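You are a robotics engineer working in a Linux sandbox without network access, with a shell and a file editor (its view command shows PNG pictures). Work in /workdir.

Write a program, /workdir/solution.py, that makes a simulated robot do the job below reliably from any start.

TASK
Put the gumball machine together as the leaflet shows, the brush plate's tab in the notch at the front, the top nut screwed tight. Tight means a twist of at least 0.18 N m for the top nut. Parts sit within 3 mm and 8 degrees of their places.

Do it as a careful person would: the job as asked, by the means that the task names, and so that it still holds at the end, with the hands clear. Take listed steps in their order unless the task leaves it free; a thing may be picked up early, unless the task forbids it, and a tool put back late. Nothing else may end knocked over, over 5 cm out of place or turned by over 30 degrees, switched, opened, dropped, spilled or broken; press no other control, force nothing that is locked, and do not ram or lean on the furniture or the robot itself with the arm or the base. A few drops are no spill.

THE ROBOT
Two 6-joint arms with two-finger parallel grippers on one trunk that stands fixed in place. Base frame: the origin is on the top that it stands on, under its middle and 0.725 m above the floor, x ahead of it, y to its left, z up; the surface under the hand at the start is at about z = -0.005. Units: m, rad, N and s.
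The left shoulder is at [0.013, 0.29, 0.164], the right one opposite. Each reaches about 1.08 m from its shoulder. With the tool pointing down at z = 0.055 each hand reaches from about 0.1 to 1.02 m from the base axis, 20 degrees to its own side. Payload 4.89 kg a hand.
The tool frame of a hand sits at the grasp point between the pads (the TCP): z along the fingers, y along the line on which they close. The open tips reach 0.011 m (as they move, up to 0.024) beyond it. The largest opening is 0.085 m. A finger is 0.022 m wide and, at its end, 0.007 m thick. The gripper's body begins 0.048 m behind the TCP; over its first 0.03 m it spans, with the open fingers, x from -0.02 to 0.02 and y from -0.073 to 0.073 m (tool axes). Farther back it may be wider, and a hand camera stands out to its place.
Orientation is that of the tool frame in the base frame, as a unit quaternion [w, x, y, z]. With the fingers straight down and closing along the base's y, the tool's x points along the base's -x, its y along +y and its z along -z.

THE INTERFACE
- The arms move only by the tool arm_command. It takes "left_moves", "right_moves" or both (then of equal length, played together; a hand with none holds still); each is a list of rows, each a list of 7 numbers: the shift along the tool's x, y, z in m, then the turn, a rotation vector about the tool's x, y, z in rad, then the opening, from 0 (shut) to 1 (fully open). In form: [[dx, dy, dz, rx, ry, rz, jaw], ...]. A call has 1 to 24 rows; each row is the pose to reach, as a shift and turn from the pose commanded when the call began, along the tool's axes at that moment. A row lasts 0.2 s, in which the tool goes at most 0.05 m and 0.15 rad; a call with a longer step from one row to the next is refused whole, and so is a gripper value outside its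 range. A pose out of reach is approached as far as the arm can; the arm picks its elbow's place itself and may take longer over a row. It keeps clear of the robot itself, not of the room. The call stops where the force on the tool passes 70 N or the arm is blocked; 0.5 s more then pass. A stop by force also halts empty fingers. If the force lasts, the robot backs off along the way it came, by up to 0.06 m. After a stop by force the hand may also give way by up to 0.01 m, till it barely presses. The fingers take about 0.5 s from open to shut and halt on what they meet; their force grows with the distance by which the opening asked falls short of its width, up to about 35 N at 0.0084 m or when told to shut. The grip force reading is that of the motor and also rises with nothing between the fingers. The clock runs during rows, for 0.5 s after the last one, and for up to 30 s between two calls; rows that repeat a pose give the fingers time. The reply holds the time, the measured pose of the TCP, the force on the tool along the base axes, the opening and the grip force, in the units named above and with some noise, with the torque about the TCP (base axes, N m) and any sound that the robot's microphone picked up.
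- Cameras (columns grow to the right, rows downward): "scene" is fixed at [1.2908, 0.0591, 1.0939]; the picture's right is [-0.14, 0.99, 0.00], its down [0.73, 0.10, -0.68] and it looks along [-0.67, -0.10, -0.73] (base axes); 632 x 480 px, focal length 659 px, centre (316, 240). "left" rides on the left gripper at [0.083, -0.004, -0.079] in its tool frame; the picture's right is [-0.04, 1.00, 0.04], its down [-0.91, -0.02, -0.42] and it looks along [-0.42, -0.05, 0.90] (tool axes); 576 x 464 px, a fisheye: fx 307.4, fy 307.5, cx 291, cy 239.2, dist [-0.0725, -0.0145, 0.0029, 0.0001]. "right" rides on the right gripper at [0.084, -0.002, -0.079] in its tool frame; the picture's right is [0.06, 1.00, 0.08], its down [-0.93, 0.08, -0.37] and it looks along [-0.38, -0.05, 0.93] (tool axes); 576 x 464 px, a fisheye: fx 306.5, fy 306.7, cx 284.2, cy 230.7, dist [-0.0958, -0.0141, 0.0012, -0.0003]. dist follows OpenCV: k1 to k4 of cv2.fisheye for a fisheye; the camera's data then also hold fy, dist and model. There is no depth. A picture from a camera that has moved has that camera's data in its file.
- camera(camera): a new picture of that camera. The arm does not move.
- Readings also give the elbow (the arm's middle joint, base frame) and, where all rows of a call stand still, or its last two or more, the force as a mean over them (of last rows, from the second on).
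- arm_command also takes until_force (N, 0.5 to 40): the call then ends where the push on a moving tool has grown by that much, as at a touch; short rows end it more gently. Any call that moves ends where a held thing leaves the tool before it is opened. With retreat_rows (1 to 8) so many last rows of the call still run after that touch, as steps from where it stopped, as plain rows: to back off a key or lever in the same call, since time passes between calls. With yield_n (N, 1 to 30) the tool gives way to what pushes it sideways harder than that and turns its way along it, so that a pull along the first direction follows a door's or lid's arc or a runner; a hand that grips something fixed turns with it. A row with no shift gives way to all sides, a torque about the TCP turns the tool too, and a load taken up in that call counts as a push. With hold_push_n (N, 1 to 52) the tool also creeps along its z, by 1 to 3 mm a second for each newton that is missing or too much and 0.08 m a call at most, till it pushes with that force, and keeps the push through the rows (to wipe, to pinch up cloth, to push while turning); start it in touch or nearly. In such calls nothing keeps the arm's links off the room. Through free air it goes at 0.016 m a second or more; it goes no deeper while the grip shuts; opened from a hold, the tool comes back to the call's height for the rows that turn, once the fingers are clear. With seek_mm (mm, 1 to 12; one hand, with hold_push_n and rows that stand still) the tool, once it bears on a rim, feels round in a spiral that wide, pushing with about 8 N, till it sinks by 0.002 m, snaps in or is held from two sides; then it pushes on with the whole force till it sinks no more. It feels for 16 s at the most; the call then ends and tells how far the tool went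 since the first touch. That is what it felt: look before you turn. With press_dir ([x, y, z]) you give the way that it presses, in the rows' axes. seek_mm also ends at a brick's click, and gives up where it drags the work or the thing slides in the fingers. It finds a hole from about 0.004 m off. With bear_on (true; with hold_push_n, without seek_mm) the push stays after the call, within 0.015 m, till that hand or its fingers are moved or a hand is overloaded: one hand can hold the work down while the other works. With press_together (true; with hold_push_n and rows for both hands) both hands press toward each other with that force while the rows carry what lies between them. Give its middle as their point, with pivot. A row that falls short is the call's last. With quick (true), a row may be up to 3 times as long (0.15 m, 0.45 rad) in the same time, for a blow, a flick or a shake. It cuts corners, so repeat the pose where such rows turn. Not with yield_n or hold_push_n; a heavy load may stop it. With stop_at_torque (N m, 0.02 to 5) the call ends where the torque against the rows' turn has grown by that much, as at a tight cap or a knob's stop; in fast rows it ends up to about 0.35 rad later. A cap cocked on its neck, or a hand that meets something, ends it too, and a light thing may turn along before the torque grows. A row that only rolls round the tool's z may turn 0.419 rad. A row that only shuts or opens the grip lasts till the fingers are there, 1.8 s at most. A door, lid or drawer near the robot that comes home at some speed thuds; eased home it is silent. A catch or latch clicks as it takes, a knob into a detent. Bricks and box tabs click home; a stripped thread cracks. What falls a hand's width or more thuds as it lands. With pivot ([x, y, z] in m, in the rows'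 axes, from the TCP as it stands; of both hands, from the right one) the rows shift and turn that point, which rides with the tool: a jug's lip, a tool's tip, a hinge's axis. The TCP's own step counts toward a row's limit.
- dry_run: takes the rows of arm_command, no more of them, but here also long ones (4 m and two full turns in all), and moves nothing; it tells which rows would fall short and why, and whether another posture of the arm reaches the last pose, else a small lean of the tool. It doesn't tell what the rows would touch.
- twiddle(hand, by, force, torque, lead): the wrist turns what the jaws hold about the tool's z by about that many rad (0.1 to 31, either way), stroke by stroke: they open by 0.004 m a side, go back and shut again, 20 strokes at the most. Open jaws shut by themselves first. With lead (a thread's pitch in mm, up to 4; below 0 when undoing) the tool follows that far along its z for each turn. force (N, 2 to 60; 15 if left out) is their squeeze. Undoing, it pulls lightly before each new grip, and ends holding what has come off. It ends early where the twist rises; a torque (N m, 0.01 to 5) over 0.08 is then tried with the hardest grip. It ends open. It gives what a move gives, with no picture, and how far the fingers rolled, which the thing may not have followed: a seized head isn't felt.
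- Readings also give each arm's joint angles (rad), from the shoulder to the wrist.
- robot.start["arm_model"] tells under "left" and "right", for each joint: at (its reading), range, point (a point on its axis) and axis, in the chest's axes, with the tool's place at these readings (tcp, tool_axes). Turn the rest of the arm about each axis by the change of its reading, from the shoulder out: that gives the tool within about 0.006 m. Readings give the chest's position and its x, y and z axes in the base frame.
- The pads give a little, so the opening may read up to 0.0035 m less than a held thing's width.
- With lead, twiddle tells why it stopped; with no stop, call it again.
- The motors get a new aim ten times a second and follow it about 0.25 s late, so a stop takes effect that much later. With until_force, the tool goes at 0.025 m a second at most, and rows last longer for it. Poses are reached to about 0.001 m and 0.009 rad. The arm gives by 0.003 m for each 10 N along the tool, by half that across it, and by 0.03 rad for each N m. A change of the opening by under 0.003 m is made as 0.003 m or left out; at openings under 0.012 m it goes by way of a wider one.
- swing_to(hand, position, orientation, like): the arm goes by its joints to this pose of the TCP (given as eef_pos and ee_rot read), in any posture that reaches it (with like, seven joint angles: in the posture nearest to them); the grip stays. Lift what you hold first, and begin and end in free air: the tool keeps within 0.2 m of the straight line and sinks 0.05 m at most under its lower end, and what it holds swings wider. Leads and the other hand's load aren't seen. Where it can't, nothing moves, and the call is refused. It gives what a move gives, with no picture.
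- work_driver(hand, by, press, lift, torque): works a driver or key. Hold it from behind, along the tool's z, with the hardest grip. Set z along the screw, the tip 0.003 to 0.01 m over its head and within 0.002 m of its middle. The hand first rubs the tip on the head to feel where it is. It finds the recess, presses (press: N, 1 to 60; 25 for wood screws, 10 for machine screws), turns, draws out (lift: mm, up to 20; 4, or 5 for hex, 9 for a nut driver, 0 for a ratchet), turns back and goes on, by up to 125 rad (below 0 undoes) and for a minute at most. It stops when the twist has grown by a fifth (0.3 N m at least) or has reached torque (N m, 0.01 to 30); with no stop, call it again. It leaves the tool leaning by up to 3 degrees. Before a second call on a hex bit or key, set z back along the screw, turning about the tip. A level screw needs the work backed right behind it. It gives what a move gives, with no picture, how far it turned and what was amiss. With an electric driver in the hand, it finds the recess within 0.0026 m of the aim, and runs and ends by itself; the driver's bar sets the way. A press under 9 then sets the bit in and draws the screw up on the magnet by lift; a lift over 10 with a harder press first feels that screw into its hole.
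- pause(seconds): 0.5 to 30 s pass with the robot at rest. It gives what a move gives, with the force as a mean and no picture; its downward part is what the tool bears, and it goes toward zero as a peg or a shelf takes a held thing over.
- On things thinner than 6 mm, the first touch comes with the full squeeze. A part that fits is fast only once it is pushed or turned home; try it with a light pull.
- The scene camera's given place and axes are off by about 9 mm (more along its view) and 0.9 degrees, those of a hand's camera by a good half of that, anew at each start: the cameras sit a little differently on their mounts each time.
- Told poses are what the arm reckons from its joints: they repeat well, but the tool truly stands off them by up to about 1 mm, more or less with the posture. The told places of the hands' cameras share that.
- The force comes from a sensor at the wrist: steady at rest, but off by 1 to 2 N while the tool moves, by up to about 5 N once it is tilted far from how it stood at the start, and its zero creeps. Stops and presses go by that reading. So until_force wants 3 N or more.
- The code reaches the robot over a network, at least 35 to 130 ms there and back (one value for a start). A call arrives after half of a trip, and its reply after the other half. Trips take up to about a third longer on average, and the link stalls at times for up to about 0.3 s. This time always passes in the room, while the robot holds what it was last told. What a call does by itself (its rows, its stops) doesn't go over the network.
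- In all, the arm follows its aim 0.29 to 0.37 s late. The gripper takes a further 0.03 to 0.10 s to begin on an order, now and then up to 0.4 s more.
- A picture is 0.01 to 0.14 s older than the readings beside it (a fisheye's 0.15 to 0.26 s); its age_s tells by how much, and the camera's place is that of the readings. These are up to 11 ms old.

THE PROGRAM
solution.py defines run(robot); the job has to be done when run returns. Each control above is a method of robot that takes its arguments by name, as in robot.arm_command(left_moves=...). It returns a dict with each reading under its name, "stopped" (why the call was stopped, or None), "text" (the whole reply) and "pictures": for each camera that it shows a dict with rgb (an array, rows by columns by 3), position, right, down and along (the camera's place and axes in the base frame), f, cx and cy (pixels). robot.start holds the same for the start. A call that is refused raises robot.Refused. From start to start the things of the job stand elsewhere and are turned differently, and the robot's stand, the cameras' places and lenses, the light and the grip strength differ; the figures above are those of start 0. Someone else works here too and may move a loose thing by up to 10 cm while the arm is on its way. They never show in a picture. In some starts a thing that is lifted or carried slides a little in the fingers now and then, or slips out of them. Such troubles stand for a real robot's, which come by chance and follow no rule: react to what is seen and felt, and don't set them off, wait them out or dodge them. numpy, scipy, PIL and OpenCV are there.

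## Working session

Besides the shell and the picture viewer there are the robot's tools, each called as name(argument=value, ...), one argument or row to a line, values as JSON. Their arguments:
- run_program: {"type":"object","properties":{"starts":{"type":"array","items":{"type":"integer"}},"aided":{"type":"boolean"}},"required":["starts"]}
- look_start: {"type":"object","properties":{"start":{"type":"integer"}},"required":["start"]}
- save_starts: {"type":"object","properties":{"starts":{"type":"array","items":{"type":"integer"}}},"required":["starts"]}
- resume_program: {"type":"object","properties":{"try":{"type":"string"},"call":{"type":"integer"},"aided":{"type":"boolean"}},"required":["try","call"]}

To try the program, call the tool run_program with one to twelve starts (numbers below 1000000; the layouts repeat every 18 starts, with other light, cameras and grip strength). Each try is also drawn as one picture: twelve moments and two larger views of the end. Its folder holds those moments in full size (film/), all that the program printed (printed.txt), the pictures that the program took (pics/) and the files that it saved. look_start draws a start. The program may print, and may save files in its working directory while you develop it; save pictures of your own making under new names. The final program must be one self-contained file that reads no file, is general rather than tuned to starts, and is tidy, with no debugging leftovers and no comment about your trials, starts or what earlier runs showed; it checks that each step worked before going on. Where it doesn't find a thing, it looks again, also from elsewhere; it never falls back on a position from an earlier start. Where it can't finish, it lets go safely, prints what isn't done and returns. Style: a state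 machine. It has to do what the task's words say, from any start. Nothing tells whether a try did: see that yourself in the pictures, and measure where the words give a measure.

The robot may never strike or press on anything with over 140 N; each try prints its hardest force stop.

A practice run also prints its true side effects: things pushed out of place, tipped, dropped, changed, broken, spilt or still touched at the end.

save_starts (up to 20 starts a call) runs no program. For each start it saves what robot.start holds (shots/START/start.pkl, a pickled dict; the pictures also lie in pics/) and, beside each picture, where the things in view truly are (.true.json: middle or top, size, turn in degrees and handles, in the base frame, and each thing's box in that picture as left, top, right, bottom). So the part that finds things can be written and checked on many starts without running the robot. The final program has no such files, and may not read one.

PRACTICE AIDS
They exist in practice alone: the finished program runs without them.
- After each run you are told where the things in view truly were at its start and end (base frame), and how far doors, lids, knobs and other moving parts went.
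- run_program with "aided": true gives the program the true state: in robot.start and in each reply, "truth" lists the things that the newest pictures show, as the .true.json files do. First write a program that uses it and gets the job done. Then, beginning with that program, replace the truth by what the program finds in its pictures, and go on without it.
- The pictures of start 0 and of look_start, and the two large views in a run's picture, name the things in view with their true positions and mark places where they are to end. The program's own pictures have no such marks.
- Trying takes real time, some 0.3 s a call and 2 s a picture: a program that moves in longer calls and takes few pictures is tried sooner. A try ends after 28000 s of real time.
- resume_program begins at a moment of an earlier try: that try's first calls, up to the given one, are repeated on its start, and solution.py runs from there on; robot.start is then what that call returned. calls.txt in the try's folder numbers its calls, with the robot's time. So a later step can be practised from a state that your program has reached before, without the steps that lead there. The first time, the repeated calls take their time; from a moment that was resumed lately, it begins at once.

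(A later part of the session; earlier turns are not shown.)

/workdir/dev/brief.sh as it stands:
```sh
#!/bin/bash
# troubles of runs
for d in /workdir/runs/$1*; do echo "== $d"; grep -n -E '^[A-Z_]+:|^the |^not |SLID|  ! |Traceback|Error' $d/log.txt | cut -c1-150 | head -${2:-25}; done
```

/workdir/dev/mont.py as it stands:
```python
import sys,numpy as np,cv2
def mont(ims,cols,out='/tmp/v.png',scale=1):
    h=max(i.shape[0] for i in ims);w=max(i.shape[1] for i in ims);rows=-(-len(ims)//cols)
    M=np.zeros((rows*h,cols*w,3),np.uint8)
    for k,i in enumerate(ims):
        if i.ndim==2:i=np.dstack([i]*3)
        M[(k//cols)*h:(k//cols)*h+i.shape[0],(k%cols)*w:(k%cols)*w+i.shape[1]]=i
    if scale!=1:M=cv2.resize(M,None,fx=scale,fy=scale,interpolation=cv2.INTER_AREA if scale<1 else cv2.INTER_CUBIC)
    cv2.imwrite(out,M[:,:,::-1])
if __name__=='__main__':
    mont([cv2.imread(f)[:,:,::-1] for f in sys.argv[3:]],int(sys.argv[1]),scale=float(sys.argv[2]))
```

```bash
cd /workdir && cat src/e_parts.py; cat dev/build.sh dev/pics.py dev/ed.py
```

```text
# ---------------------------------------------------------------------------------------------
# The parts' outlines, and their fit to pictures
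#
# Sizes here are in mm, for a machine of scale 1; the true scale is found at each start. A part's
# frame lies on its axis at its foot, with z up and x toward the front (notch, tab).
# ---------------------------------------------------------------------------------------------

def circle(radius, squareness=2):
    """A contour round the axis; a radius below zero makes it that of a hole."""
    ring = heading(np.sign(radius) * np.linspace(0, 2 * np.pi, int(np.clip(abs(radius) * 2.5, 25, 73))))[:, :2]
    return abs(radius) * ring / np.linalg.norm(ring, squareness, axis=1, keepdims=True)


def polyline(*corners, step=3):
    legs = [np.linspace(first, last, int(length(np.subtract(last, first)) / step) + 2)[:-1]
            for first, last in zip(corners, corners[1:])]
    return np.concatenate(legs + [corners[-1:]])


def arc(radius, first, last):
    return radius * heading(np.linspace(first, last, int((last - first) / 4) + 2) * DEG)[:, :2]


def at_height(contour, height):
    return np.column_stack([contour, np.full(len(contour), height)])


@dataclass
class Rim:
    """A level edge, by its contour with the material on the left."""
    contour: np.ndarray
    height: float
    shade: tuple

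    def edges(self, eye):
        corners = MM * at_height(self.contour, self.height)
        along = unit(np.diff(corners, axis=0))
        return Edges((corners[1:] + corners[:-1]) / 2, along, np.cross(along, UP), self.shade)

    def support(self, normals):
        """Where planes with these normals touch the rim, if it is round."""
        radius = length(self.contour[0]) * np.sign(self.contour[1, 1])
        return MM * (radius * unit(normals * [1, 1, 0]) + self.height * UP)


@dataclass
class Lip(Rim):
    """The rim at the upper (end 1) or lower (end -1) end of a glass tube, where it borders on less glass."""
    end: int

    def edges(self, eye):
        edges = super().edges(eye)
        sight = eye - edges.points
        return edges[self.end * sight[:, 2] * np.sum(sight * edges.outward, -1) < 0]


@dataclass
class Shaft:
    """The two flanks of a cylinder on the axis."""
    radius: float
    bottom: float
    top: float
    shade: tuple

    def edges(self, eye):
        count = int((self.top - self.bottom) * length(unit(eye - self.top * MM * UP)[:2]) / 2)
        spread = np.arccos(min(self.radius * MM / (length(eye[:2]) + 1e-9), 1))
        return joined([straight_edge(MM * (self.radius * side + self.bottom * UP),
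                                     MM * (self.radius * side + self.top * UP), side, self.shade, count)
                       for side in heading(azimuth(eye) + np.array([-spread, spread]))])


@dataclass
class Gleam(Shaft):
    """The patch on a lying chrome cylinder that mirrors the room and not the table; top is its free end."""
    spread: float

    def edges(self, eye):
        sides = -heading(azimuth(-eye) / 2 + np.linspace(-1, 1, int(self.radius * self.spread)) * self.spread)
        ends, around = MM * (self.radius * sides + np.outer((self.bottom, self.top), UP)[:, None]), np.cross(UP, sides)
        return joined([Edges(ends[1], around, np.sign(self.top - self.bottom) * UP, self.shade),
                       straight_edge(*ends[:, 0], -around[0], self.shade, 6),
                       straight_edge(*ends[:, -1], around[-1], self.shade, 6)])


@dataclass
class Hull:
    """The silhouette of a convex body, by its corners."""
    corners: np.ndarray
    shade: tuple
    step: float = 5

    def edges(self, eye):
        corners = MM * self.corners
        axes = np.linalg.svd((corners.mean(0) - eye)[None])[2]
        rays = (corners - eye) @ axes.T
        order = cv2.convexHull(np.float32(rays[:, 1:] / rays[:, :1]), returnPoints=False)[:, 0]
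        sides = corners[np.roll(order, -1)] - corners[order]
        ends = np.cumsum(length(sides))
        way = np.arange(0, ends[-1], self.step * MM)
        side = np.searchsorted(ends, way)
        along = unit(sides[side])
        points = (corners[order] + sides)[side] - (ends[side] - way)[:, None] * along
        outward = np.cross(along, unit(points - eye))
        return Edges(points, along, outward * np.sign(outward @ (eye - corners.mean(0)))[:, None], self.shade)


@dataclass
class Ball:
    """A sphere on the axis, of which only a belt is there."""
    radius: float
    middle: float
    belt: float
    shade: tuple

    def edges(self, eye):
        centre, radius = self.middle * MM * UP, self.radius * MM
        toward, share = unit(eye - centre), min(radius / length(eye - centre), 1)
        ring = heading(all_round(120))[:, :2] @ np.linalg.svd(toward[None])[2][1:]
        outward = share * toward + np.sqrt(1 - share ** 2) * ring
        edges = Edges(centre + radius * outward, np.cross(toward, ring), outward, self.shade)
        return edges[np.abs(outward[:, 2]) * self.radius < self.belt / 2]

    def support(self, normals):
        return MM * (self.middle * UP + self.radius * normals)


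@dataclass(eq=False)
class Part:
    """A part's looks.

    mark is the round feature by which it is found; column (radius, top) hides the features behind it;
    it looks the same every period degrees (0: it is round); opaque lists prisms that can't be seen
    through; details are features that show only from close by. A part that has fallen over has looks
    of its own: its axis then leans by tip degrees, its middle is at the height lying, and its mark
    tells its place only within play. One that stands on its hub may droop to any side.
    """
    name: str
    radius: float
    height: float
    features: list
    mark: object
    column: tuple = (0, 0)
    period: int = 0
    opaque: list = ()
    details: list = ()
    tip: float = 0.0
    lying: float = 0.0
    play: float = 0.0
    droop: float = 0.0

    @property
    def middle_height(self):
        return self.lying or self.height / 2

    def edges(self, eye):
        close = length(eye - self.height * MM * UP) < 0.21
        edges = joined([feature.edges(eye) for feature in [*self.features, *self.details * int(close)]])
        (radius, top), sight = np.array(self.column) * MM, eye - edges.points
        nearest = -np.sum(edges.points[:, :2] * sight[:, :2], -1) / (length(sight[:, :2]) ** 2 + 1e-12)
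        share = np.minimum(nearest, (top - edges.points[:, 2]) / np.maximum(sight[:, 2], 1e-6))
        behind = (share > 0) & (length((edges.points + share[:, None] * sight)[:, :2]) < radius)
        return edges[~behind | (length(edges.points[:, :2]) < radius + 0.5 * MM)]


def drum(radius, bottom, top, shade, step):
    return Hull(np.concatenate([at_height(circle(radius), height) for height in (bottom, top)]), shade, step)


def marked(name, radius, height, features, **more):
    return Part(name, radius, height, features, features[0], **more)


def wheel_face(height):
    holes = [circle(-10.6) + 26.3 * out[:2] for out in heading(all_round(3))]
    return [Rim(contour, height, WHITE) for contour in [circle(41.3), *holes]]


WHEEL = marked("candy wheel", 41.3, 27.2, [*wheel_face(11.3), Rim(circle(-3.3), 27.2, BRIGHT)], period=120,
               opaque=[(circle(43)[::3], 0, 12)])
PLATE = Part("brush plate", 45.3, 16.9, [
    Rim(circle(-8.25), 16.9, BRIGHT), Rim(circle(12), 16.9, ANY),
    Rim(arc(41.2, -73, -8), 1.8, ANY), Rim(arc(41.2, 8, 73), 1.8, ANY),
    Rim(polyline((41.5, -4.5), (45.2, -4.5), (45.2, 4.5), (41.5, 4.5), step=1.5), 1.8, ANY),
    Rim(polyline((10.6, 39.8), (-2.5, 13.5), step=2), 1.8, ANY),
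    Rim(polyline((-2.5, -13.5), (10.6, -39.8), step=2), 1.8, ANY)],
    Rim(circle(41.2), 1.8, NOT_GREEN), column=(12.2, 16.9), period=360,
    opaque=[(np.concatenate([arc(47, -78, 78)[::3], circle(14)[::3]]), 0, 4), (circle(13.5), 0, 17)])
SLEEVE = marked("rod sleeve", 14.3, 80, [
    Rim(circle(14.3), 3.4, YELLOW), Shaft(7.15, 15, 80, YELLOW), Rim(circle(7.15), 80, YELLOW),
    Rim(circle(-3.15), 80, BRIGHT)], column=(7.5, 80), opaque=[(circle(16), 0, 4), (circle(8.5), 0, 80)])
GASKET = marked("gasket", 54.4, 7.4, [Rim(circle(54.4), 6.6, BLUE), Rim(circle(-46.2), 6.6, BLUE)],
                opaque=[(np.concatenate([circle(56)[at:at + 7:3], circle(45)[at:at + 7:3]]), 0, 7.4)
                        for at in range(0, 72, 6)])
GLOBE = Part("globe", 67, 115, [Ball(63.9, 57.6, 84, DARK_LINE)], Ball(66.7, 57.6, 84, SHADOW),
             details=[Rim(circle(-46.5), 115, NOT_GREEN), Rim(circle(49.8), 115, NOT_GREEN),
                      Rim(circle(47.5), 6.5, DARK_LINE)])
LID = marked("lid", 52.7, 31, [Rim(circle(52.7), 9, RED), Rim(circle(-3.2), 31, BRIGHT)],
             opaque=[(circle(54.5)[::3], 4, 10)])
NUT = Part("top nut", 12, 23.6, [Rim(circle(11.05), 23.5, ANY)], Rim(circle(11.05), 23.5, NOT_GREEN),
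           opaque=[(circle(13), 0, 24)])
BODY = np.concatenate([at_height(circle(65.6, 3.8), 1), at_height(circle(65.6, 3.8), 8),
                       at_height(circle(58.3, 4.1), 68.3)])
BASE = Part("base", 82, 227, [Rim(circle(43.95), 93.3, PALE_LINE), Shaft(2.8, 150, 227, ANY),
                              Rim(circle(2.45), 226.5, ANY), Hull(BODY, RED)], Rim(circle(42.3), 93.3, RED), period=90)

LYING_GLOBE = Part("globe", 76, 115,
                   GLOBE.features + [Lip(circle(49.5), 57.6 + 57.1 * end, GLASS, end) for end in (1, -1)],
                   Ball(66.7, 66.7, 84, SHADOW), period=180, tip=90, lying=66.7)
LYING_SLEEVE = Part("rod sleeve", 43, 80, [drum(7.15, 3.4, 80, YELLOW, 4), drum(14.3, 0, 3.4, YELLOW, 2)],
                    Ball(7.15, 10.8, 14, YELLOW), period=360, tip=95.3, lying=10.8, play=33)
LYING_NUT = Part("top nut", 17, 23.6, [Gleam(11.5, 11, 23.6, NOT_GREEN, 1.2), Gleam(7.4, 11, 0, NOT_GREEN, 0.75)],
                 Ball(10, 12, 20, NOT_GREEN), period=360, tip=90, lying=12)
UPTURNED_NUT = Part("top nut", 12, 23.6, [Rim(circle(7.4), 0, ANY), Rim(circle(-3), 0, BRIGHT)],
                    Rim(circle(11.3), 12.6, NOT_GREEN), tip=180, lying=11.8)
UPTURNED_WHEEL = Part("candy wheel", 41.3, 27.2, [*wheel_face(0), Rim(circle(-3.3), 0, BRIGHT)],
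                      Rim(circle(40.5), 25, WHITE), period=120, tip=180, lying=14.5, droop=24)
UPTURNED_LID = Part("lid", 52.7, 31, [Rim(circle(52.7), 6, RED)], Rim(circle(52.7), 25, RED), tip=180)
HANGING_GASKET = replace(GASKET)
FALLEN = {WHEEL: [UPTURNED_WHEEL], SLEEVE: [LYING_SLEEVE], GLOBE: [LYING_GLOBE], LID: [UPTURNED_LID],
          NUT: [LYING_NUT, UPTURNED_NUT]}


def may_move(shifts=(), turns=(), growth=0.0):
    """The freedom of a fit, from vectors along which the thing may shift and about which it may turn."""
    return np.array([(*shift, 0, 0, 0, 0) for shift in shifts] + [(0, 0, 0, *turn, 0) for turn in turns]
                    + [(0, 0, 0, 0, 0, 0, growth)])


def on_the_level(part, rise=0.0, growth=0.0):
    """The freedom of a part that rests on something level."""
    rocks = part is LYING_GLOBE or part.droop > 0
    return may_move(np.diag([0.01, 0.01, rise]), 0.2 * np.diag([rocks, rocks, bool(part.period)]), growth)


@dataclass
class Thing:
    """A part somewhere. seen tells how many of its outlines were in sight, agreement their share on edges."""
    part: Part
    pose: np.ndarray
    scale: float
    seen: float = 0.0
    agreement: float = 0.0

    @property
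    def position(self):
        return self.pose[:3, 3]

    @property
    def sized(self):
        return self.pose @ np.diag([self.scale] * 3 + [1])

    @property
    def middle(self):
        return self.point(self.part.height / 2)

    def point(self, height):
        return apply(self.sized, height * MM * UP)

    def balls(self):
        """Balls (x, y, z, radius) that cover it."""
        radius, half = self.part.radius, self.part.height / 2
        size = max(min(radius, half), 15)
        centres = (max(half, size) * UP + max(radius - size, 0) * heading(all_round(8))
                   + max(half - size, 0) * np.outer(np.linspace(-1, 1, 8), UP))
        return at_height(apply(self.sized, MM * centres), 1.2 * size * self.scale * MM)

    def post(self):
        """An upright cylinder (x, y, radius, top) that covers it."""
        x, y, z = self.middle
        return x, y, self.part.radius * self.scale * MM, z + self.part.middle_height * self.scale * MM

    def solids(self):
        """Corners of convex bodies that cover what can't be seen through."""
        return [apply(self.sized, MM * np.concatenate([at_height(contour, height) for height in heights]))
                for contour, *heights in self.part.opaque]

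    def outline(self, view):
        """The edges that a view can show of it, with their pixels and normals, and their share of all."""
        edges = self.part.edges(apply(inverse(self.pose), view.eye) / self.scale)
        pixels, normals = edges.seen(view, self.sized)
        clear = sample(view.clear, pixels, cv2.INTER_NEAREST) > 0
        return edges[clear], pixels[clear], normals[clear], clear.mean()

    def promise(self, views, reach):
        """How much of an edge its outline finds when it is shifted within reach."""
        total = 0.0
        for view in views:
            edges, pixels, normals, share = self.outline(view)
            if share > 0.3:
                pixels += best_shift(view, pixels, normals, edges.shades, self.in_pixels(view, reach))
                total += np.sqrt(np.clip(edge_strength(view, pixels, normals, edges.shades), 0, 40)).mean()
        return total

    def evidence(self, view):
        """Its promise beyond chance, weighed by how much of it is in sight: hidden edges prove nothing."""
        return (self.promise([view], 0.001) - 2) * self.outline(view)[3]

    def in_pixels(self, view, size):
        return np.ceil(size * view.lens.focal[0] / length(view.eye - self.middle))

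    def judged(self, views):
        """The thing with its agreement: edges count where they lie on the outline and run along it."""
        seen = agreed = 0.0
        for view in views:
            edges, pixels, normals, share = self.outline(view)
            if share > 0.3:
                found, strength = nearest_edges(view, pixels, normals, edges.shades, 1.5)
                across = np.abs(edge_strength(view, found, normals @ QUARTER_TURN, edges.shades))
                seen += share
                agreed += share * np.mean(np.clip((strength - 1.5 * across - 1) / 3, 0, 1))
        return replace(self, seen=seen, agreement=agreed / (seen + 1e-9))

    def fitted(self, views, freedom, reach, pivot=None):
        """The thing moved onto the edges that the views show within reach of its outline.

        Each row of freedom is a way in which it may move, and about how far: a shift (3 numbers),
        a turn about the pivot (3) and a growth (1).
        """
        pivot = frame(self.middle if pivot is None else pivot)
        freedom = freedom[length(freedom) > 0]
        free = unit(freedom)

        def moved(values):
            change = values @ free
            return replace(self, pose=pivot @ small_pose(change) @ inverse(pivot) @ self.pose,
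                           scale=self.scale + change[6])

        def misses(values):
            sized = moved(values).sized
            return np.concatenate([np.sum((view.pixels(apply(sized, points)) - found) * normals, -1)
                                   for view, points, found, normals in matches] + [[]])

        values = np.zeros(len(free))
        for leap, step, tolerance in ((reach, 3, 2.0), (0, 3, 1.0), (0, 2, 0.6), (0, 2, 0.4)):
            thing, matches = moved(values), []
            for view in views:
                edges, pixels, normals, share = thing.outline(view)
                if share > 0.3:
                    if leap:
                        pixels += best_shift(view, pixels, normals, edges.shades, thing.in_pixels(view, leap))
                    found, strength = nearest_edges(view, pixels, normals, edges.shades, step)
                    matches.append((view, *(array[strength > 2] for array in (edges.points, found, normals))))
            values = least_squares(misses, values, length(freedom), tolerance, 2)
        return moved(values).judged(views)


def likeliest(guesses, views, reach):
    return max(guesses, key=lambda guess: guess.promise(views, reach))
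#!/bin/bash
# usage: build.sh "python statements" [extra file]
cd /workdir; cat src/*.py dev/wrap.py $2 > solution.py; echo "$1" >> solution.py; python -c "import ast;ast.parse(open('solution.py').read())"
exec(open('/workdir/dev/off.py').read())
exec(open('/workdir/dev/wrap.py').read())
def pic(run,i): return undump(glob.glob(f'/workdir/runs/{run}*/pic{i:03d}.pkl')[0])
def held(p): return replace(p['held'],pose=p['tool']@p['held'].pose)
def show(run,I,cols=3,scale=.8): mont([pic(run,i)['view'].rgb for i in I],cols,scale=scale)
if len(sys.argv)>2 and sys.argv[0].endswith('pics.py'):
    if os.path.exists('/tmp/v.png'): os.remove('/tmp/v.png')
    show(sys.argv[1],[int(a) for a in sys.argv[2:]])
def state(run,c):
    j=undump(glob.glob(f'/workdir/runs/{run}*/state{c}.pkl')[0])[0]
    for f in glob.glob(f'/workdir/runs/{run}*/overview.pkl')[:bool(c)]: j.bench.overview=undump(f)
    return j
def sideview(p,h=(60,110),r=70,res=.2,g=5,c=None):
    v=p['view'];b=p['things'][BASE];s=p['scale'];c=b.position if c is None else c;a=azimuth(v.eye-c)
    return plane(dict(rgb=v.rgb),c,s*heading(a+np.pi/2),s*UP,(-r,r),h,res,.8,g,v.pixels)
def job_after_survey(run):
    j=state(run,0);b=j.bench;P=[];i=0
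    while True:
        try: p=pic(run,i)
        except IndexError: return None
        if p['state']!='SURVEY': break
        P.append(p);i+=1
    f=glob.glob(f'/workdir/runs/{run}*')[0]+'/survey.pkl'
    if os.path.exists(f): L,b.leaflets=undump(f)
    else:
        L={}
        for h in b.hands:
            own=[q['view'] for q in P[:10] if q['side']==h.side];L[h.side]=own[0].lens
            for v in own: v.lens=own[0].lens
            calibrate_aim(own);calibrate_place(own,h.mount,h.read('width'));calibrate_colour(own)
        for q in P[10:]+[p]: L[q['side']]=q['view'].lens
    for q in P: q['view'].lens=L[q['side']];q['view'].clear=q['view'].unblocked()
    b.overview=[q['view'] for q in P];b.things,b.scale,b.table=p['things'],p['scale'],p['table'];b.link.readings=P[-1]['readings'];b.handled=set()
    if not os.path.exists(f): b.leaflets=[replace(l,table=b.table) for l in find_leaflets(b.overview[:10],FEET)];dump((L,b.leaflets),f)
    return j
RUNS18=["042_start126",'037_start37','042_start128','037_start39','041_start58','042_start131','037_start42']+['041_start%d'%i for i in (79,80,81,82)]+['042_start137']+['041_start%d'%i for i in range(84,90)]
FEET=np.array([(.06,.42,.03),(.06,-.42,.03)])
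def edit(f,*pairs):
    s=open('/workdir/src/'+f).read()
    for a,b in pairs:
        assert s.count(a)==1,(f,a,s.count(a))
        s=s.replace(a,b)
    open('/workdir/src/'+f,'w').write(s)
def between(f,a,b,new):
    s=open('/workdir/src/'+f).read();i=s.index(a);j=s.index(b,i) if b else len(s)
    open('/workdir/src/'+f,'w').write(s[:i]+new+s[j:])
```

```bash
cd /workdir && cat dev/off.py | head -60; cat dev/wrap.py; dev/brief.sh 064_start406 2>/dev/null | tail -5; grep -n "AIM\|SET_DOWN\|SEEK\|RECOVER" runs/064_start406/log.txt | tail -30
```

```text
import pickle,sys,glob,time,os;sys.path.insert(0,'/workdir/dev')
from mont import *
for f in sorted(glob.glob('/workdir/src/*.py')): exec(compile(open(f).read(),f,'exec'))
np.set_printoptions(precision=4,suppress=True,linewidth=170)
def toolpose(p,h=None):
    r=p['readings'];h=h or p['cam'];return frame(r[h+'_eef_pos'],Rotation.from_quat(np.roll(r[h+'_ee_rot'],-1)).as_matrix())
def load(run,verbose=True):
    D=pickle.load(open(glob.glob(f'/workdir/runs/{run}*/log.pkl')[0],'rb'))
    D['lens']={c:Lens(p) for c,p in D['start']['pictures'].items() if c!='scene'}
    D['V']=[View(p,D['lens'][p['cam']]) if p['cam']!='scene' else None for p in D['log']]
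    for cam in('left','right'):
        I=[i for i,p in enumerate(D['log']) if p['cam']==cam and p['tag'] in('start','around')];V=[D['V'][i] for i in I]
        for v in V: v.clear[cv2.blur(v.rgb.max(2),(5,5))<35]=0
        n=calibrate_aim(V);m=calibrate_place(V,inverse(toolpose(D['log'][I[0]]))@V[0].told,D['log'][I[1]]['readings'][cam+'_width'])
        c=V[0].lens.correction
        if verbose: print(cam,n,m,c[:3,3]*1e3,rotation_vector(c[:3,:3])/DEG)
    return D
from cam0 import plane
def side(D,i,c,ur,vr,res,g=5,gam=.8):
    v=D['V'][i];c=np.array(c,float);a=azimuth(v.eye-c)
    print(i,'elev %.0f dist %.3f'%(np.degrees(np.arcsin(unit(v.eye-c)[2])),length(v.eye-c)))
    return plane(D['log'][i],c,heading(a+np.pi/2),UP,ur,vr,res,gam,g,v.pixels)
def top(D,i,c,a,r,res,g=5,gam=.8):
    return plane(D['log'][i],c,heading(np.array(a)),heading(np.array(a+np.pi/2)),(-r,r),(-r,r),res,gam,g,D['V'][i].pixels)
def crop(v,c,r,K):
    u=v.pixels(np.array(c));return cv2.resize(cv2.getRectSubPix(v.rgb,(2*r,2*r),tuple(map(float,np.rint(u)+.5))),None,fx=K,fy=K,interpolation=cv2.INTER_CUBIC)
def cached(run):
    """load with calibration cached"""
    d=glob.glob(f'/workdir/runs/{run}*/log.pkl')[0];f=d.replace('log.pkl','cal.pkl')
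    if not os.path.exists(f):
        D=load(run);pickle.dump({c:l.correction for c,l in D['lens'].items()},open(f,'wb'));return D
    D=pickle.load(open(d,'rb'));D['lens']={c:Lens(p) for c,p in D['start']['pictures'].items() if c!='scene'}
    for c,m in pickle.load(open(f,'rb')).items():
        if c!='scene': D['lens'][c].correction=m
    D['V']=[View(p,D['lens'][p['cam']]) if p['cam']!='scene' else None for p in D['log']];return D
AROUND=[os.path.basename(d) for d in sorted(glob.glob('/workdir/runs/009_*')+glob.glob('/workdir/runs/010_*'))]
import json,re
TRUTH=json.load(open('/workdir/dev/truth.json'))
def truth(run): return TRUTH[str(int(re.search(r'start(\d+)',glob.glob(f'/workdir/runs/{run}*')[0])[1])%18)]
def true_scale(run): return truth(run)['globe']['size'][0]/.134
def plot(x,Y,title='',step=2,w=300,h=200):
    im=np.full((h,w,3),255,np.uint8);Y=np.reshape(Y,(len(x),-1));lo,hi=Y.min(),Y.max();X=lambda x_:(x_-x[0])/(x[-1]-x[0])*(w-10)+5
    for t in np.arange(np.ceil(x[0]/step)*step,x[-1],step): cv2.line(im,(int(X(t)),14),(int(X(t)),h-12),(215,215,215));cv2.putText(im,'%g'%t,(int(X(t))-7,h-2),0,.33,(0,0,0))
    for j in range(Y.shape[1]): cv2.polylines(im,[np.c_[X(x),h-14-(Y[:,j]-lo)/(hi-lo+1e-9)*(h-30)].astype(np.int32)],False,[(255,0,0),(0,160,0),(0,0,255),(0,0,0)][j%4],1,cv2.LINE_AA)
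    cv2.putText(im,f'{title} [{lo:.0f},{hi:.0f}]',(4,11),0,.4,(0,0,0));return im
NAMES={'candy wheel':WHEEL,'brush plate':PLATE,'rod sleeve':SLEEVE,'gasket':GASKET,'globe':GLOBE,'gumball machine lid':LID,'top nut':NUT,'gumball machine base':BASE}
def true_thing(run,name):
    t=truth(run)[name];k=true_scale(run);a=(t['yaw']-90)*DEG;c=np.array(t['centre'])-{'brush plate':.0165,'gumball machine base':.0063}.get(name,0)*k*heading(np.array(a));c[2]=t['foot_top_z'][0]
    return Thing(NAMES[name],upright(c,a),k)
class FakeLink: pass
def masked(run):
    D=cached(run);R=FakeLink();R.start=D['start'];B=Bench(R)
    for h in B.hands: h.lens=D['lens'][h.side]
    for i,p in enumerate(D['log']):
        B.link.readings=p['readings']
        if p['cam']!='scene': D['V'][i]=B.view(B.hands[p['cam']=='right'],p)
    for c in('left','right'): calibrate_colour([v for p,v in zip(D['log'],D['V']) if p['cam']==c and p['tag'] in('start','around')])
    D['HV']=[v for p,v in zip(D['log'],D['V']) if p['cam']!='scene' and p['tag'] in('start','around')];D['B']=B;return D
def overlay(v,ths,r=None,size=380):
    ths=ths if isinstance(ths,list) else [ths];P=np.concatenate([t.outline(v)[1] for t in ths]);c=np.rint((P.min(0)+P.max(0))/2) if len(P) else np.array([288,232]);r=r or (int(np.ptp(P,axis=0).max()/2+8) if len(P) else 200);K=size/(2*r)


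# ---- development wrapper ----
import pickle,time,os,sys,glob,traceback
np.set_printoptions(precision=4,suppress=True,linewidth=200)
class Dv: calls=0;robot=None;pics=0;job=None;stop=None;resume=None;scene=()
def _ids(): return {**{'P'+k:v for k,v in globals().items() if isinstance(v,Part)},**{'S%d'%i:s for i,s in enumerate(STEPS)},**{'T'+s.name:s for s in State},**{'C'+k:v for k,v in globals().items() if isinstance(v,type) and v.__module__==Part.__module__},'robot':Dv.robot}
def dump(o,f):
    I={id(v):k for k,v in _ids().items() if v is not None}
    class P(pickle.Pickler):
        def persistent_id(s,x): return I.get(id(x))
    with open(f,'wb') as h: P(h).dump(o)
def undump(f):
    I=_ids()
    class U(pickle.Unpickler):
        def persistent_load(s,k): return I[k]
    return U(open(f,'rb')).load()
Lens.__getstate__=lambda s:{**{k:v for k,v in vars(s).items() if k!='all_rays'},'_shape':s.all_rays.shape}
def _set(s,d): h,w,_=d.pop('_shape');vars(s).update(d);s.all_rays=s.rays(np.stack(np.meshgrid(np.arange(w),np.arange(h)),-1))
Lens.__setstate__=_set
View.__getstate__=lambda s:{k:v for k,v in vars(s).items() if k in('rgb','lens','told','balls','solids')}
def _setv(s,d): vars(s).update(d);s.smooth=cv2.GaussianBlur(s.rgb.astype(np.float32),(0,0),0.8);s.clear=s.unblocked()
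View.__setstate__=_setv
def note(tag,*a):
    if a and isinstance(a[0],Thing):
        t,w=a[:2];R=a[2][:3,:3] if len(a)>2 else np.eye(3)
        print('   ',tag,t.part.name,'pic',Dv.pics-1,'agree %.2f seen %.2f'%(t.agreement,t.seen),'shift',((t.position-w.position)@R*1e3).round(2),'turn',(rotation_vector(t.pose[:3,:3]@w.pose[:3,:3].T)@R/DEG).round(2),'at',t.position)
    else: print('   ',tag,*a)
_call=Link.call
def call(s,control,**k):
    Dv.calls+=1;r=_call(s,control,**k)
    with open('replies.txt','a') as f: f.write(f'--- {Dv.calls} {control} { {a:b for a,b in k.items() if "moves" not in a} }\n{r.get("text")}\n')
    for l in r.get('text','').split('\n'):
        if re_sound(l): print('    !',Dv.calls,l)
    return r
def re_sound(l): return any(w in l for w in('sound','heard','click','thud','crack','left the','slip'))
Link.call=call
_look=Bench.look
def look(s,hand,close=False):
    v=_look(s,hand,close);j=Dv.job
    dump(dict(view=v,side=hand.side,tool=hand.pose(),state=j.state.name,things=s.things,built=s.built,held=hand.load,grip=j.grip and {k:v for k,v in vars(j.grip).items() if k!='hand'},scale=s.scale,table=s.table,call=Dv.calls,readings={k:v for k,v in s.link.readings.items() if k not in('pictures','arm_model')}),'pic%03d.pkl'%Dv.pics);Dv.pics+=1
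    return v
Bench.look=look
_act=Job.act
def act(s):
    n=len(s.bench.built)
    rd=s.bench.link.readings;s.bench.link.readings={k:v for k,v in rd.items() if k!='pictures'}
    ov,s.bench.overview=s.bench.overview,[]
    if ov and not os.path.exists('overview.pkl'): dump(ov,'overview.pkl')
    dump((s,Dv.calls,Dv.pics),'state%d.pkl'%Dv.calls) if not os.path.exists('state%d.pkl'%Dv.calls) else None
    s.bench.overview=ov
    print('[call %d t %.0f real %.0f] %d %s'%(Dv.calls,rd['time'],time.time()-Dv.t0,n,s.state.name),flush=True)
    if Dv.stop and (n,s.state.name)==Dv.stop and Dv.acted: return State.DONE
    Dv.acted=True
    r=_act(s)
    if s.state is State.CHOOSE and s.grip: print('    grip',s.grip.hand.side,s.grip.hold,s.grip.side,'yaws %.0f %.0f room %.0f'%(s.grip.pick_yaw/DEG,s.grip.place_yaw/DEG,s.grip.room*1e3),'' if s.spot is None else s.spot[:2,3])
    return r
Job.act=act
def run(robot):
    Dv.robot=robot;Dv.t0=time.time();Dv.acted=False
    if Dv.resume:
        Dv.job,Dv.calls,Dv.pics=undump(glob.glob('/workdir/runs/%s*/state%d.pkl'%Dv.resume)[0]);Dv.job.bench.link.readings=robot.start;Dv.job.bench.overview=undump(glob.glob('/workdir/runs/%s*/overview.pkl'%Dv.resume[0])[0])
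    else: Dv.job=Job(robot)
    try: (probe if 'probe' in globals() else Job.run)(Dv.job)
    except Exception: traceback.print_exc(file=sys.stdout)
def tru(j,*names):
    r=j.bench.link.call('camera',camera='scene')
    print('    TRUE',[(t['name'],t['centre'],t['foot_top_z'],t['yaw']) for t in r.get('truth',[]) if any(n in t['name'] for n in names)])

NM={'lid':'gumball machine lid','base':'gumball machine base'}
def vs_truth(t):
    T=[x for x in (getattr(Dv,'truth',None) or []) if x['name']==NM.get(t.part.name,t.part.name)]
    if not T: return ''
    c=apply(t.sized,np.array([{'brush plate':16.5,'base':6.3}.get(t.part.name,0),0,t.part.height/2])*MM)
    return 'true-est %s tall %+.0f'%(((np.array(T[0]['centre'])-c)*1e3).round(0),np.diff(T[0]['foot_top_z'])[0]*1e3-t.part.height*t.scale)+(' yaw %.0f'%(wrap((360/t.part.period)*((T[0]['yaw']-90)*DEG-yaw_of(t.pose)))*t.part.period/360/DEG) if t.part.period else '')
_call2=Link.call
def call2(s,control,**k):
    r=_call2(s,control,**k)
    if control=='camera': Dv.truth=r.get('truth')
    if control=='twiddle': print('    twiddle',k['torque'],r['fingers rolled'],r['stopped'])
    return r
Link.call=call2
_fit=Thing.fitted
def fitted(s,*a,**k):
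    r=_fit(s,*a,**k);who=sys._getframe(1).f_code.co_name
    if who in('approach','grasp','follow_machine','check_base'): print('    fit %s pic %d agree %.2f seen %.2f shift'%(s.part.name,Dv.pics-1,r.agreement,r.seen),((r.position-s.position)*1e3).round(1),'yaw %.1f'%(wrap(yaw_of(r.pose)-yaw_of(s.pose))/DEG),vs_truth(r))
    if who=='free_fit': Dv.free=max(getattr(Dv,'free',0),r.agreement)
    return r
Thing.fitted=fitted
_ch=Job.check_hold
def check_hold(s):
    w=s.hand.load;Dv.free=0
    try: return _ch(s)
    finally:
        t=s.hand.load;p=s.step.low+5;d=(t.point(p)-w.point(p))*1e3;a=rotation_vector(t.pose[:3,:3]@w.pose[:3,:3].T)/DEG
        print('    %s pic %d agree %.2f free %.2f slide'%('SLID' if length(d)>1.5 or length(a)>2 else 'hold',Dv.pics-1,t.agreement,Dv.free),d.round(1),'turn',a.round(1),vs_truth(s.hand.carried()))
Job.check_hold=check_hold
_feel=Hand.feel
def feel(s,shift,force):
    f=s.read('force');r=_feel(s,shift,force);j=Dv.job
    if j.state.name!='GRASP' or r: print('    feel',r,'h %.1f'%(j.height() if s.load else (apply(s.pose(),(-PAD_HALF_WIDTH,0,PAD_TIP))[2]-j.bench.table)/j.metres(1)),'df',(s.read('force')-f).round(1))
    return r
Hand.feel=feel

_follow=Hand.follow
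def follow(s,path,*a):
    if s.load and sys._getframe(1).f_code.co_name!='look_past': print('    route',np.array(path)[:,:4].round(2).tolist() if a else 'planner')
    return _follow(s,path,*a)
Hand.follow=follow
_find=Bench.find
def find(s,part,views,*a,**k):
    r=_find(s,part,views,*a,**k)
    if Dv.job and Dv.job.state.name!='SURVEY': t=s.things.get(part);print('    find',part.name,'pic',Dv.pics-1,r and ('%.2f'%t.agreement,t.part.tip,t.middle,t.pose[:3,2],vs_truth(t)))
    return r
Bench.find=find
import builtins
def print(*a,**k):
    if Dv.robot is None: return builtins.print(*a,**k)
    with open('log.txt','a') as f:
        builtins.print(*a,**k,file=f)
        e=sys.exc_info()[1]
        if e is not None and not isinstance(e,Trouble): traceback.print_exc(file=f)
_sits=Job.sits
def sits(s,t):
    r=_sits(s,t);w=s.seated(s.step);e=inverse(w.pose)@t.pose
    print('    sits',r,t.part.name,'pic %d agree %.2f seen %.1f off'%(Dv.pics-1,t.agreement,t.seen),((t.middle-w.middle)*1e3).round(1),'tilt %.1f yaw %.1f'%(tilt_of(e)/DEG,yaw_of(e)/DEG),vs_truth(w))
    return r
Job.sits=sits
190:SET_DOWN: the globe slipped out of the fingers
211:SEEK: not found: globe
232:SEEK: not found: globe
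259:SEEK: not found: globe
261:not fitted: globe, lid, top nut
10:[call 43 t 127 real 241] 0 SET_DOWN
14:SET_DOWN: the candy wheel slipped out of the fingers
15:[call 46 t 140 real 257] 0 RECOVER
16:[call 50 t 145 real 260] 0 SEEK
31:[call 78 t 221 real 331] 0 AIM
54:[call 113 t 286 real 407] 1 SET_DOWN
68:[call 137 t 346 real 474] 1 AIM
93:[call 178 t 430 real 566] 2 AIM
118:[call 216 t 501 real 652] 3 AIM
149:[call 284 t 656 real 815] 4 AIM
153:AIM: the globe does not show in the fingers
154:[call 291 t 664 real 830] 4 RECOVER
155:[call 291 t 664 real 830] 4 SET_DOWN
159:SET_DOWN: the globe slipped out of the fingers
160:[call 292 t 670 real 837] 4 RECOVER
161:[call 296 t 676 real 842] 4 SEEK
173:[call 313 t 739 real 936] 4 RECOVER
174:[call 313 t 739 real 936] 4 SEEK
187:[call 337 t 828 real 1040] 4 SET_DOWN
190:SET_DOWN: the globe slipped out of the fingers
191:[call 338 t 834 real 1047] 4 RECOVER
192:[call 342 t 839 real 1050] 4 SEEK
211:SEEK: not found: globe
212:[call 383 t 1013 real 1253] 4 RECOVER
213:[call 383 t 1013 real 1253] 4 SEEK
232:SEEK: not found: globe
233:[call 422 t 1172 real 1434] 4 RECOVER
234:[call 422 t 1172 real 1434] 4 SEEK
259:SEEK: not found: globe
```

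```bash
cd /workdir && cat src/h_grips.py
```

```text
# ---------------------------------------------------------------------------------------------
# How each part is held, and where it goes (mm at scale 1)
# ---------------------------------------------------------------------------------------------

@dataclass
class Step:
    part: Part
    holds: tuple        # each a lean of the hand (degrees) and how far the pads' lower corner passes the axis
    width: float        # of what the pads close on
    aside: float        # of the grip from the part's axis: rings are taken by their wall
    low: float          # height of the pads' lower corner on the part
    entry: float = 0    # height on the machine at which the part's foot meets its guide
    stop: float = 0     # height down to which the hand can bring it
    seat: float = 0     # height at which it ends
    push: float = 4     # N, with which it is slid down its guide
    slack: float = 0    # so far above its stop it is safe in its guide, and may be let go
    depth: float = 0    # how far the pads may pass its axis (of a ring, its wall) when it lies on its side
    spare: float = 16   # by so much the fingers open wider than width
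    slant: float = 0    # degrees by which its upper face is turned over before it is let go


FROM_ABOVE = (0, -11)
TABLE_HOLDS = ((15, -8), FROM_ABOVE, (27, -5), (36, -2), (48, 0))
RIGHTING_LEANS = (45, -45, 52, -38, 58, -32)
BACK_OFF = 0.06         # m, by which the fingers draw out from under a part that leans on them
ROD_TOP, OVER_ROD, COLLAR_RADIUS, COLLAR_TOP, OVER_COLLAR = 227, 252, 45.1, 93.5, 107
STEPS = [
    Step(WHEEL, ((56, 6), (50, 0)), 14, 0, 12.3, ROD_TOP, 70.3, 70.3, push=7, slack=12),
    Step(PLATE, ((56, 5), (50, 0)), 24, 0, 5.5, ROD_TOP, 82, 82, slack=5),
    Step(SLEEVE, ((31, -3), (45, 6)), 14.3, 0, 54, ROD_TOP, 98, 98, push=7, slack=14, depth=6.5),
    Step(GASKET, ((56, 2), (42, 0), (34, -2)), 8.2, 50.3, 2, COLLAR_TOP, 91, 70.5),
    Step(GLOBE, ((42, -1), FROM_ABOVE), 4, 48.3, 102.5, COLLAR_TOP, 77.7, 77.7, slack=11, depth=15.5),
    Step(LID, ((50, 4), (35, -1), FROM_ABOVE), 23.8, 0, 20, ROD_TOP, 186, 186, push=7, slack=5),
    Step(NUT, (FROM_ABOVE,), 24, 0, 4, ROD_TOP, 222, 216.7, depth=10.5)]

# Parts that lie upside down or hang askew are pinched by a wall; low counts from their upper face.
PINCHES = {
    UPTURNED_WHEEL: Step(WHEEL, ((-47, 0),), 5.6, 38.5, -5, spare=7, slant=113),
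    UPTURNED_LID: Step(LID, ((-47, 0),), 3.4, 43.2, -6, spare=10, slant=115),
    HANGING_GASKET: Step(GASKET, (FROM_ABOVE, (25, -5), (-25, -5), (45, 0), (-45, 0)), 8.2, 50.3, -6)}


@dataclass
class Grip:
    """A way to carry a step's part.

    side tells on which side of a ring's axis the hand is; tip is how far the part leans where it is picked up.
    """
    hand: Hand
    step: Step
    hold: tuple
    side: int
    pick_yaw: float = 0.0
    place_yaw: float = 0.0
    tip: float = 0.0
    room: float = 0.0

    @property
    def lean(self):
        return self.hold[0] * DEG

    @property
    def way_out(self):
        return unit(0.7 * UP - tool_axes(self.pick_yaw, self.tip)[:, 2]) if self.step.aside else UP

    def stance(self, foot, yaw, scale, tip=0.0):
        """The stances that hold the part with its foot there; foot, yaw and tip broadcast."""
        sense, step = -1 if self.lean < 0 else 1, self.step
        corner = (-sense * PAD_HALF_WIDTH, -self.side * step.aside * scale * MM, pad_tip(step.width * scale * MM))
        place = foot + tool_axes(yaw, tip) @ (sense * self.hold[1] * MM, 0, -step.low * scale * MM)
        return self.hand.arm.stance(place - tool_axes(yaw, self.lean + tip) @ corner, yaw, self.lean + tip)

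    def clearance(self, bench, close_to, stances):
        space = bench.space(self.hand, close_to, other=False)
        space.in_tool = self.hand.shape(self.step.width * MM + 0.014)
        return space.clearance(stances).min(0)


def room_at(bench, grip, foot, yaws):
    """For each yaw, the least clearance of a grip at a place of the part's foot and over it; and those stances."""
    close_to, above = [grip.step.part], foot + HOVER * UP
    if bench.on_machine(foot):
        close_to, above = close_to + [BASE], bench.things[BASE].point(OVER_ROD + 15)
    stances = grip.stance(np.array([foot, above])[:, None], yaws, bench.scale)
    return grip.clearance(bench, close_to, stances), stances


def awkwardness(part, yaws):
    """What speaks against a grip from these sides of a part.

    A part on its side is best taken across its axis. Between its hub's twelve flats the brush plate rolls in
    the fingers, and in line with the hand its straight edges are hidden.
    """
    if part.tip % 180:
        skew = np.abs(np.sin(yaws))
        return np.where(skew * part.height < 41, 2 * skew, np.inf)
    return (part is PLATE) * (np.abs(np.sin(6 * yaws)) + 0.9 * (np.abs(np.cos(yaws) + 0.1) > 0.85))


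def best_grip(bench, step, source, spot=None, failed=()):
    """The best grip with which one hand takes the part from a pose to its seat, or to a spot on the table."""
    target = shifted(bench.things[BASE].pose, step.stop * bench.scale * MM * UP) if spot is None else spot
    holds = step.holds if spot is None or bench.on_machine(source[:3, 3]) else TABLE_HOLDS
    yaws, turns = yaw_of(source) + all_round(48), all_round(48)
    if step.part.period:
        turns = yaw_of(target) - yaw_of(source) + np.arange(0, 360, step.part.period) * DEG
    best, best_worth = None, -np.inf
    for hand, hold, side in itertools.product(bench.hands, holds, (1, -1) if step.aside else (0,)):
        grip = Grip(hand, step, hold, side)
        pick_room, picks = room_at(bench, grip, source[:3, 3], yaws)
        place_room, places = room_at(bench, grip, target[:3, 3], yaws + turns[0])
        ends = (np.arange(48)[:, None] + np.rint((turns - turns[0]) / (yaws[1] - yaws[0])).astype(int)) % 48
        room = np.minimum(pick_room[:, None], place_room[ends])
        pick_turn, place_turn = picks[0, :, TURN, None], places[0, ends, TURN]
        worth = (np.minimum(room, 0.035) + 4 * np.minimum(room, 0.01) + 0.1 * np.minimum(place_room[ends], 0.06)
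                 - (0.012 if spot is None else 0.001) * holds.index(hold)
                 - 0.001 * (3 * np.abs(pick_turn - place_turn) + 0.5 * pick_turn ** 2 + place_turn ** 2)
                 - 0.025 * awkwardness(step.part, all_round(48)[:, None])
                 - 0.03 * np.maximum(1 - hand.arm.joints(places[1])[0][ends, 2], 0) - 1.0 * (room < 0.001)
                 - 0.015 * sum(np.exp(-4 * wrap(yaws[:, None] - old.pick_yaw) ** 2)
                               + np.exp(-4 * wrap(yaws[:, None] + turns - old.place_yaw) ** 2)
                               for old in failed if old.hand is hand))
        pick, turn = np.unravel_index(np.argmax(worth), worth.shape)
        if room[pick, turn] >= 0.001 and worth[pick, turn] > best_worth:
            best = replace(grip, pick_yaw=yaws[pick], place_yaw=yaws[pick] + turns[turn], room=room[pick, turn])
            best_worth = worth[pick, turn]
    return best


def plan_carry(bench, step, failed):
    """A grip unlike those that failed, and the spot where the part is first set down for a better grip (or None)."""
    source = bench.things[step.part].pose
    direct = None if bench.on_machine(source[:3, 3]) else best_grip(bench, step, source, failed=failed)
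    plans = [(direct.room + 0.003 - 0.003 * len(failed), direct, None)] if direct else []
    if not direct or plans[0][0] < 0.01:
        in_place = best_grip(bench, step, source, source)
        turns = {0: [0], 120: [0, 40, -40], 360: [0, 70, -70, 140, -140]}[step.part.period] if in_place else []
        for place, turn in itertools.product(itertools.islice(bench.free_spots(step.part), 24), turns):
            spot = upright(place, yaw_of(source) + turn * DEG)
            second = best_grip(bench, step, spot)
            better = second and second.room > (0.01 if direct else 0.001)
            first = better and best_grip(bench, step, source, spot, failed)
            if first:
                plans.append((min(first.room, second.room - 0.006), first, spot))
                if plans[-1][0] > min(0.01, in_place.room - 0.002):
                    break
    if not plans:
        raise Trouble(f"no hand can take the {step.part.name} to the machine")
    return max(plans, key=lambda plan: plan[0])[1:]


def righting_grip(bench, step, thing, spots, failed=()):
    """The best grip on a part that has fallen over, with the spot on which it can stand that part up; or None.

    Either neck of the globe may come up. A nut that stands on its head is turned onto any side first.
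    """
    half, plans = step.part.middle_height * bench.scale * MM, []
    tops = {LYING_GLOBE: np.outer((1, -1), thing.pose[:3, 2]),
            UPTURNED_NUT: heading(all_round(12))}.get(thing.part, [thing.pose[:3, 2]])
    for hand, lean, side in itertools.product(bench.hands, RIGHTING_LEANS, (1, -1) if step.aside else (0,)):
        grip = Grip(hand, step, (lean, step.depth - 2 * PAD_HALF_WIDTH / MM * np.cos(lean * DEG)), side)
        places = grip.stance(spots[:, None], all_round(24), bench.scale)
        place_room = grip.clearance(bench, [step.part], [places, raised(places, HOVER)])
        for top in tops:
            yaw, tip = azimuth(-np.sign(lean) * top), -np.sign(lean) * np.arccos(top[2])
            grip = replace(grip, pick_yaw=yaw, tip=tip)
            ways = np.array([0 * UP, LOW * UP, HOVER * grip.way_out])
            picks = grip.stance(thing.middle - half * top + ways, yaw, bench.scale, tip)
            room = np.minimum(grip.clearance(bench, [step.part], picks), place_room)
            worth = (np.minimum(room, 0.025) + 4 * np.minimum(room, 0.005) + 0.2 * np.minimum(place_room, 0.04)
                     - 0.0005 * np.arange(len(spots))[:, None] - 0.001 * RIGHTING_LEANS.index(lean)
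                     - 0.001 * (abs(picks[0, TURN]) + 4 * np.abs(places[..., TURN] - picks[0, TURN])) - 1.0 * (room < 0)
                     - sum(0.015 + 0.004 * ((old.hold, old.side) == (grip.hold, side))
                           for old in failed if old.hand is hand and old.tip))
            spot, turn = np.unravel_index(np.argmax(worth), worth.shape)
            if room[spot, turn] > 0 and -48 < lean + tip / DEG < 60:
                plans.append((worth[spot, turn], replace(grip, place_yaw=all_round(24)[turn], room=room[spot, turn]),
                              upright(spots[spot])))
    return max(plans, key=lambda plan: plan[0])[1:] if plans else None


def plan_righting(bench, step, failed):
    """A grip that stands a fallen part up, or first takes it as it lies to where there is room; and the spot."""
    thing = bench.things[step.part]
    source = upright((*thing.middle[:2], bench.table), azimuth(thing.pose[:3, 2]))
    spots = np.array([*itertools.islice(bench.free_spots(step.part), 24), source[:3, 3]])
    plans = [righting_grip(bench, step, thing, spots, failed)]
    lift = replace(step, part=thing.part, low=1.5)
    if not step.aside and not (plans[0] and plans[0][0].room > 0.005) and best_grip(bench, lift, source, source):
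        for place, turn in itertools.product(spots, (0, 60, -60, 120, -120, 180)):
            yaw = yaw_of(source) + turn * DEG
            second = righting_grip(bench, step, resting(thing.part, place, yaw, bench.scale), place[None])
            first = second and second[0].room > 0.008 and best_grip(bench, lift, source, upright(place, yaw), failed)
            if first:
                plans.append((first, upright(place, yaw)))
                break
    if not any(plans):
        raise Trouble(f"no hand can stand the {step.part.name} up")
    return max(filter(None, plans), key=lambda plan: plan[0].room)


def plan_pinch(bench, thing, failed):
    """A grip on the wall of a part that lies upside down or askew; the stances in which it takes and leaves it."""
    step, plans, mm = PINCHES[thing.part], [], bench.scale * MM
    normal = thing.pose[:3, 2] * np.sign(thing.pose[2, 2])
    face, slant = thing.middle + step.part.middle_height * mm * normal, step.slant * DEG
    spots = np.array([*itertools.islice(bench.free_spots(step.part), 24)]).reshape(-1, 1, 3)
    spots += max(step.part.radius * np.sin(slant), 8) * mm * UP
    for hand, hold, side in itertools.product(bench.hands, step.holds, (1, -1)):
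        grip = Grip(hand, step, hold, side)
        places, exits = (grip.stance(spots + back * heading(all_round(24)), all_round(24), bench.scale, slant)
                         for back in (0, BACK_OFF * np.sin(slant)))
        place_room = grip.clearance(bench, [step.part], [places, raised(places, HOVER), exits, raised(exits, 0.15)])
        for out in heading(all_round(360 // (step.part.period or 15))) @ thing.pose[:3, :3].T:
            yaw = azimuth(side * out) - np.pi / 2
            grip = replace(grip, pick_yaw=yaw, tip=np.arctan2(normal @ heading(yaw), normal[2]))
            foot = face + step.aside * mm * (out - heading(azimuth(out)))
            picks = grip.stance(foot + np.outer((0, 0.02, HOVER), grip.way_out), yaw, bench.scale, grip.tip)
            room = np.minimum(grip.clearance(bench, [step.part], picks) + 0.008, place_room)
            worth = (np.minimum(room, 0.02) + 0.2 * np.minimum(place_room, 0.04) - 1.0 * (room < 0)
                     - 0.0005 * np.arange(len(spots))[:, None] - 0.08 * out[2] ** 2
                     - 0.003 * np.abs(places[..., TURN] - picks[0, TURN])
                     - 0.01 * sum(np.exp(-4 * wrap(yaw - old.pick_yaw) ** 2) for old in failed if old.hand is hand))
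            if np.any(room > 0) and -52 < picks[0, LEAN] / DEG < 60:
                plans.append((worth.max(), grip, picks, places.reshape(-1, 5)[np.argmax(worth)]))
    if not plans:
        raise Trouble(f"no hand can pinch the {step.part.name}")
    return max(plans, key=lambda plan: plan[0])[1:]


def plan_press(bench):
    """A hand, and the stances that take its shut fingers half way round the collar, just above it."""
    base, lean, way = bench.things[BASE], -14 * DEG, np.linspace(-1, 1, 24)
    sides, plans = all_round(24)[:, None] + way * np.pi / 2, []
    for hand, skew in itertools.product(bench.hands, np.array([0, 20, 40]) * DEG):
        yaws, gaps = sides - skew * way, 0.0025 + 0.007 * np.abs(np.sin(skew * way))[:, None]
        tips = base.point(OVER_COLLAR) - (COLLAR_RADIUS * bench.scale * MM + gaps) * heading(sides)
        arcs = hand.arm.stance(tips - tool_axes(yaws, lean) @ (-PAD_HALF_WIDTH, 0, PAD_TIP), yaws, lean)
        space = bench.space(hand, [BASE], other=False)
        space.in_tool = hand.shape(0)
        room = space.clearance([raised(arcs, rise) for rise in (-0.033, 0.16)]).min((0, 2))
        plans += [(min(room[at], 0.025) - 0.01 * skew - 0.004 * length((arc[0] - hand.stance()) * STANCE_METRES),
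                   hand, arc) for at in np.flatnonzero(room > 0) for arc in (arcs[at], arcs[at, ::-1])]
    if not plans:
        raise Trouble("no room to press the gasket")
    return max(plans, key=lambda plan: plan[0])[1:]
```

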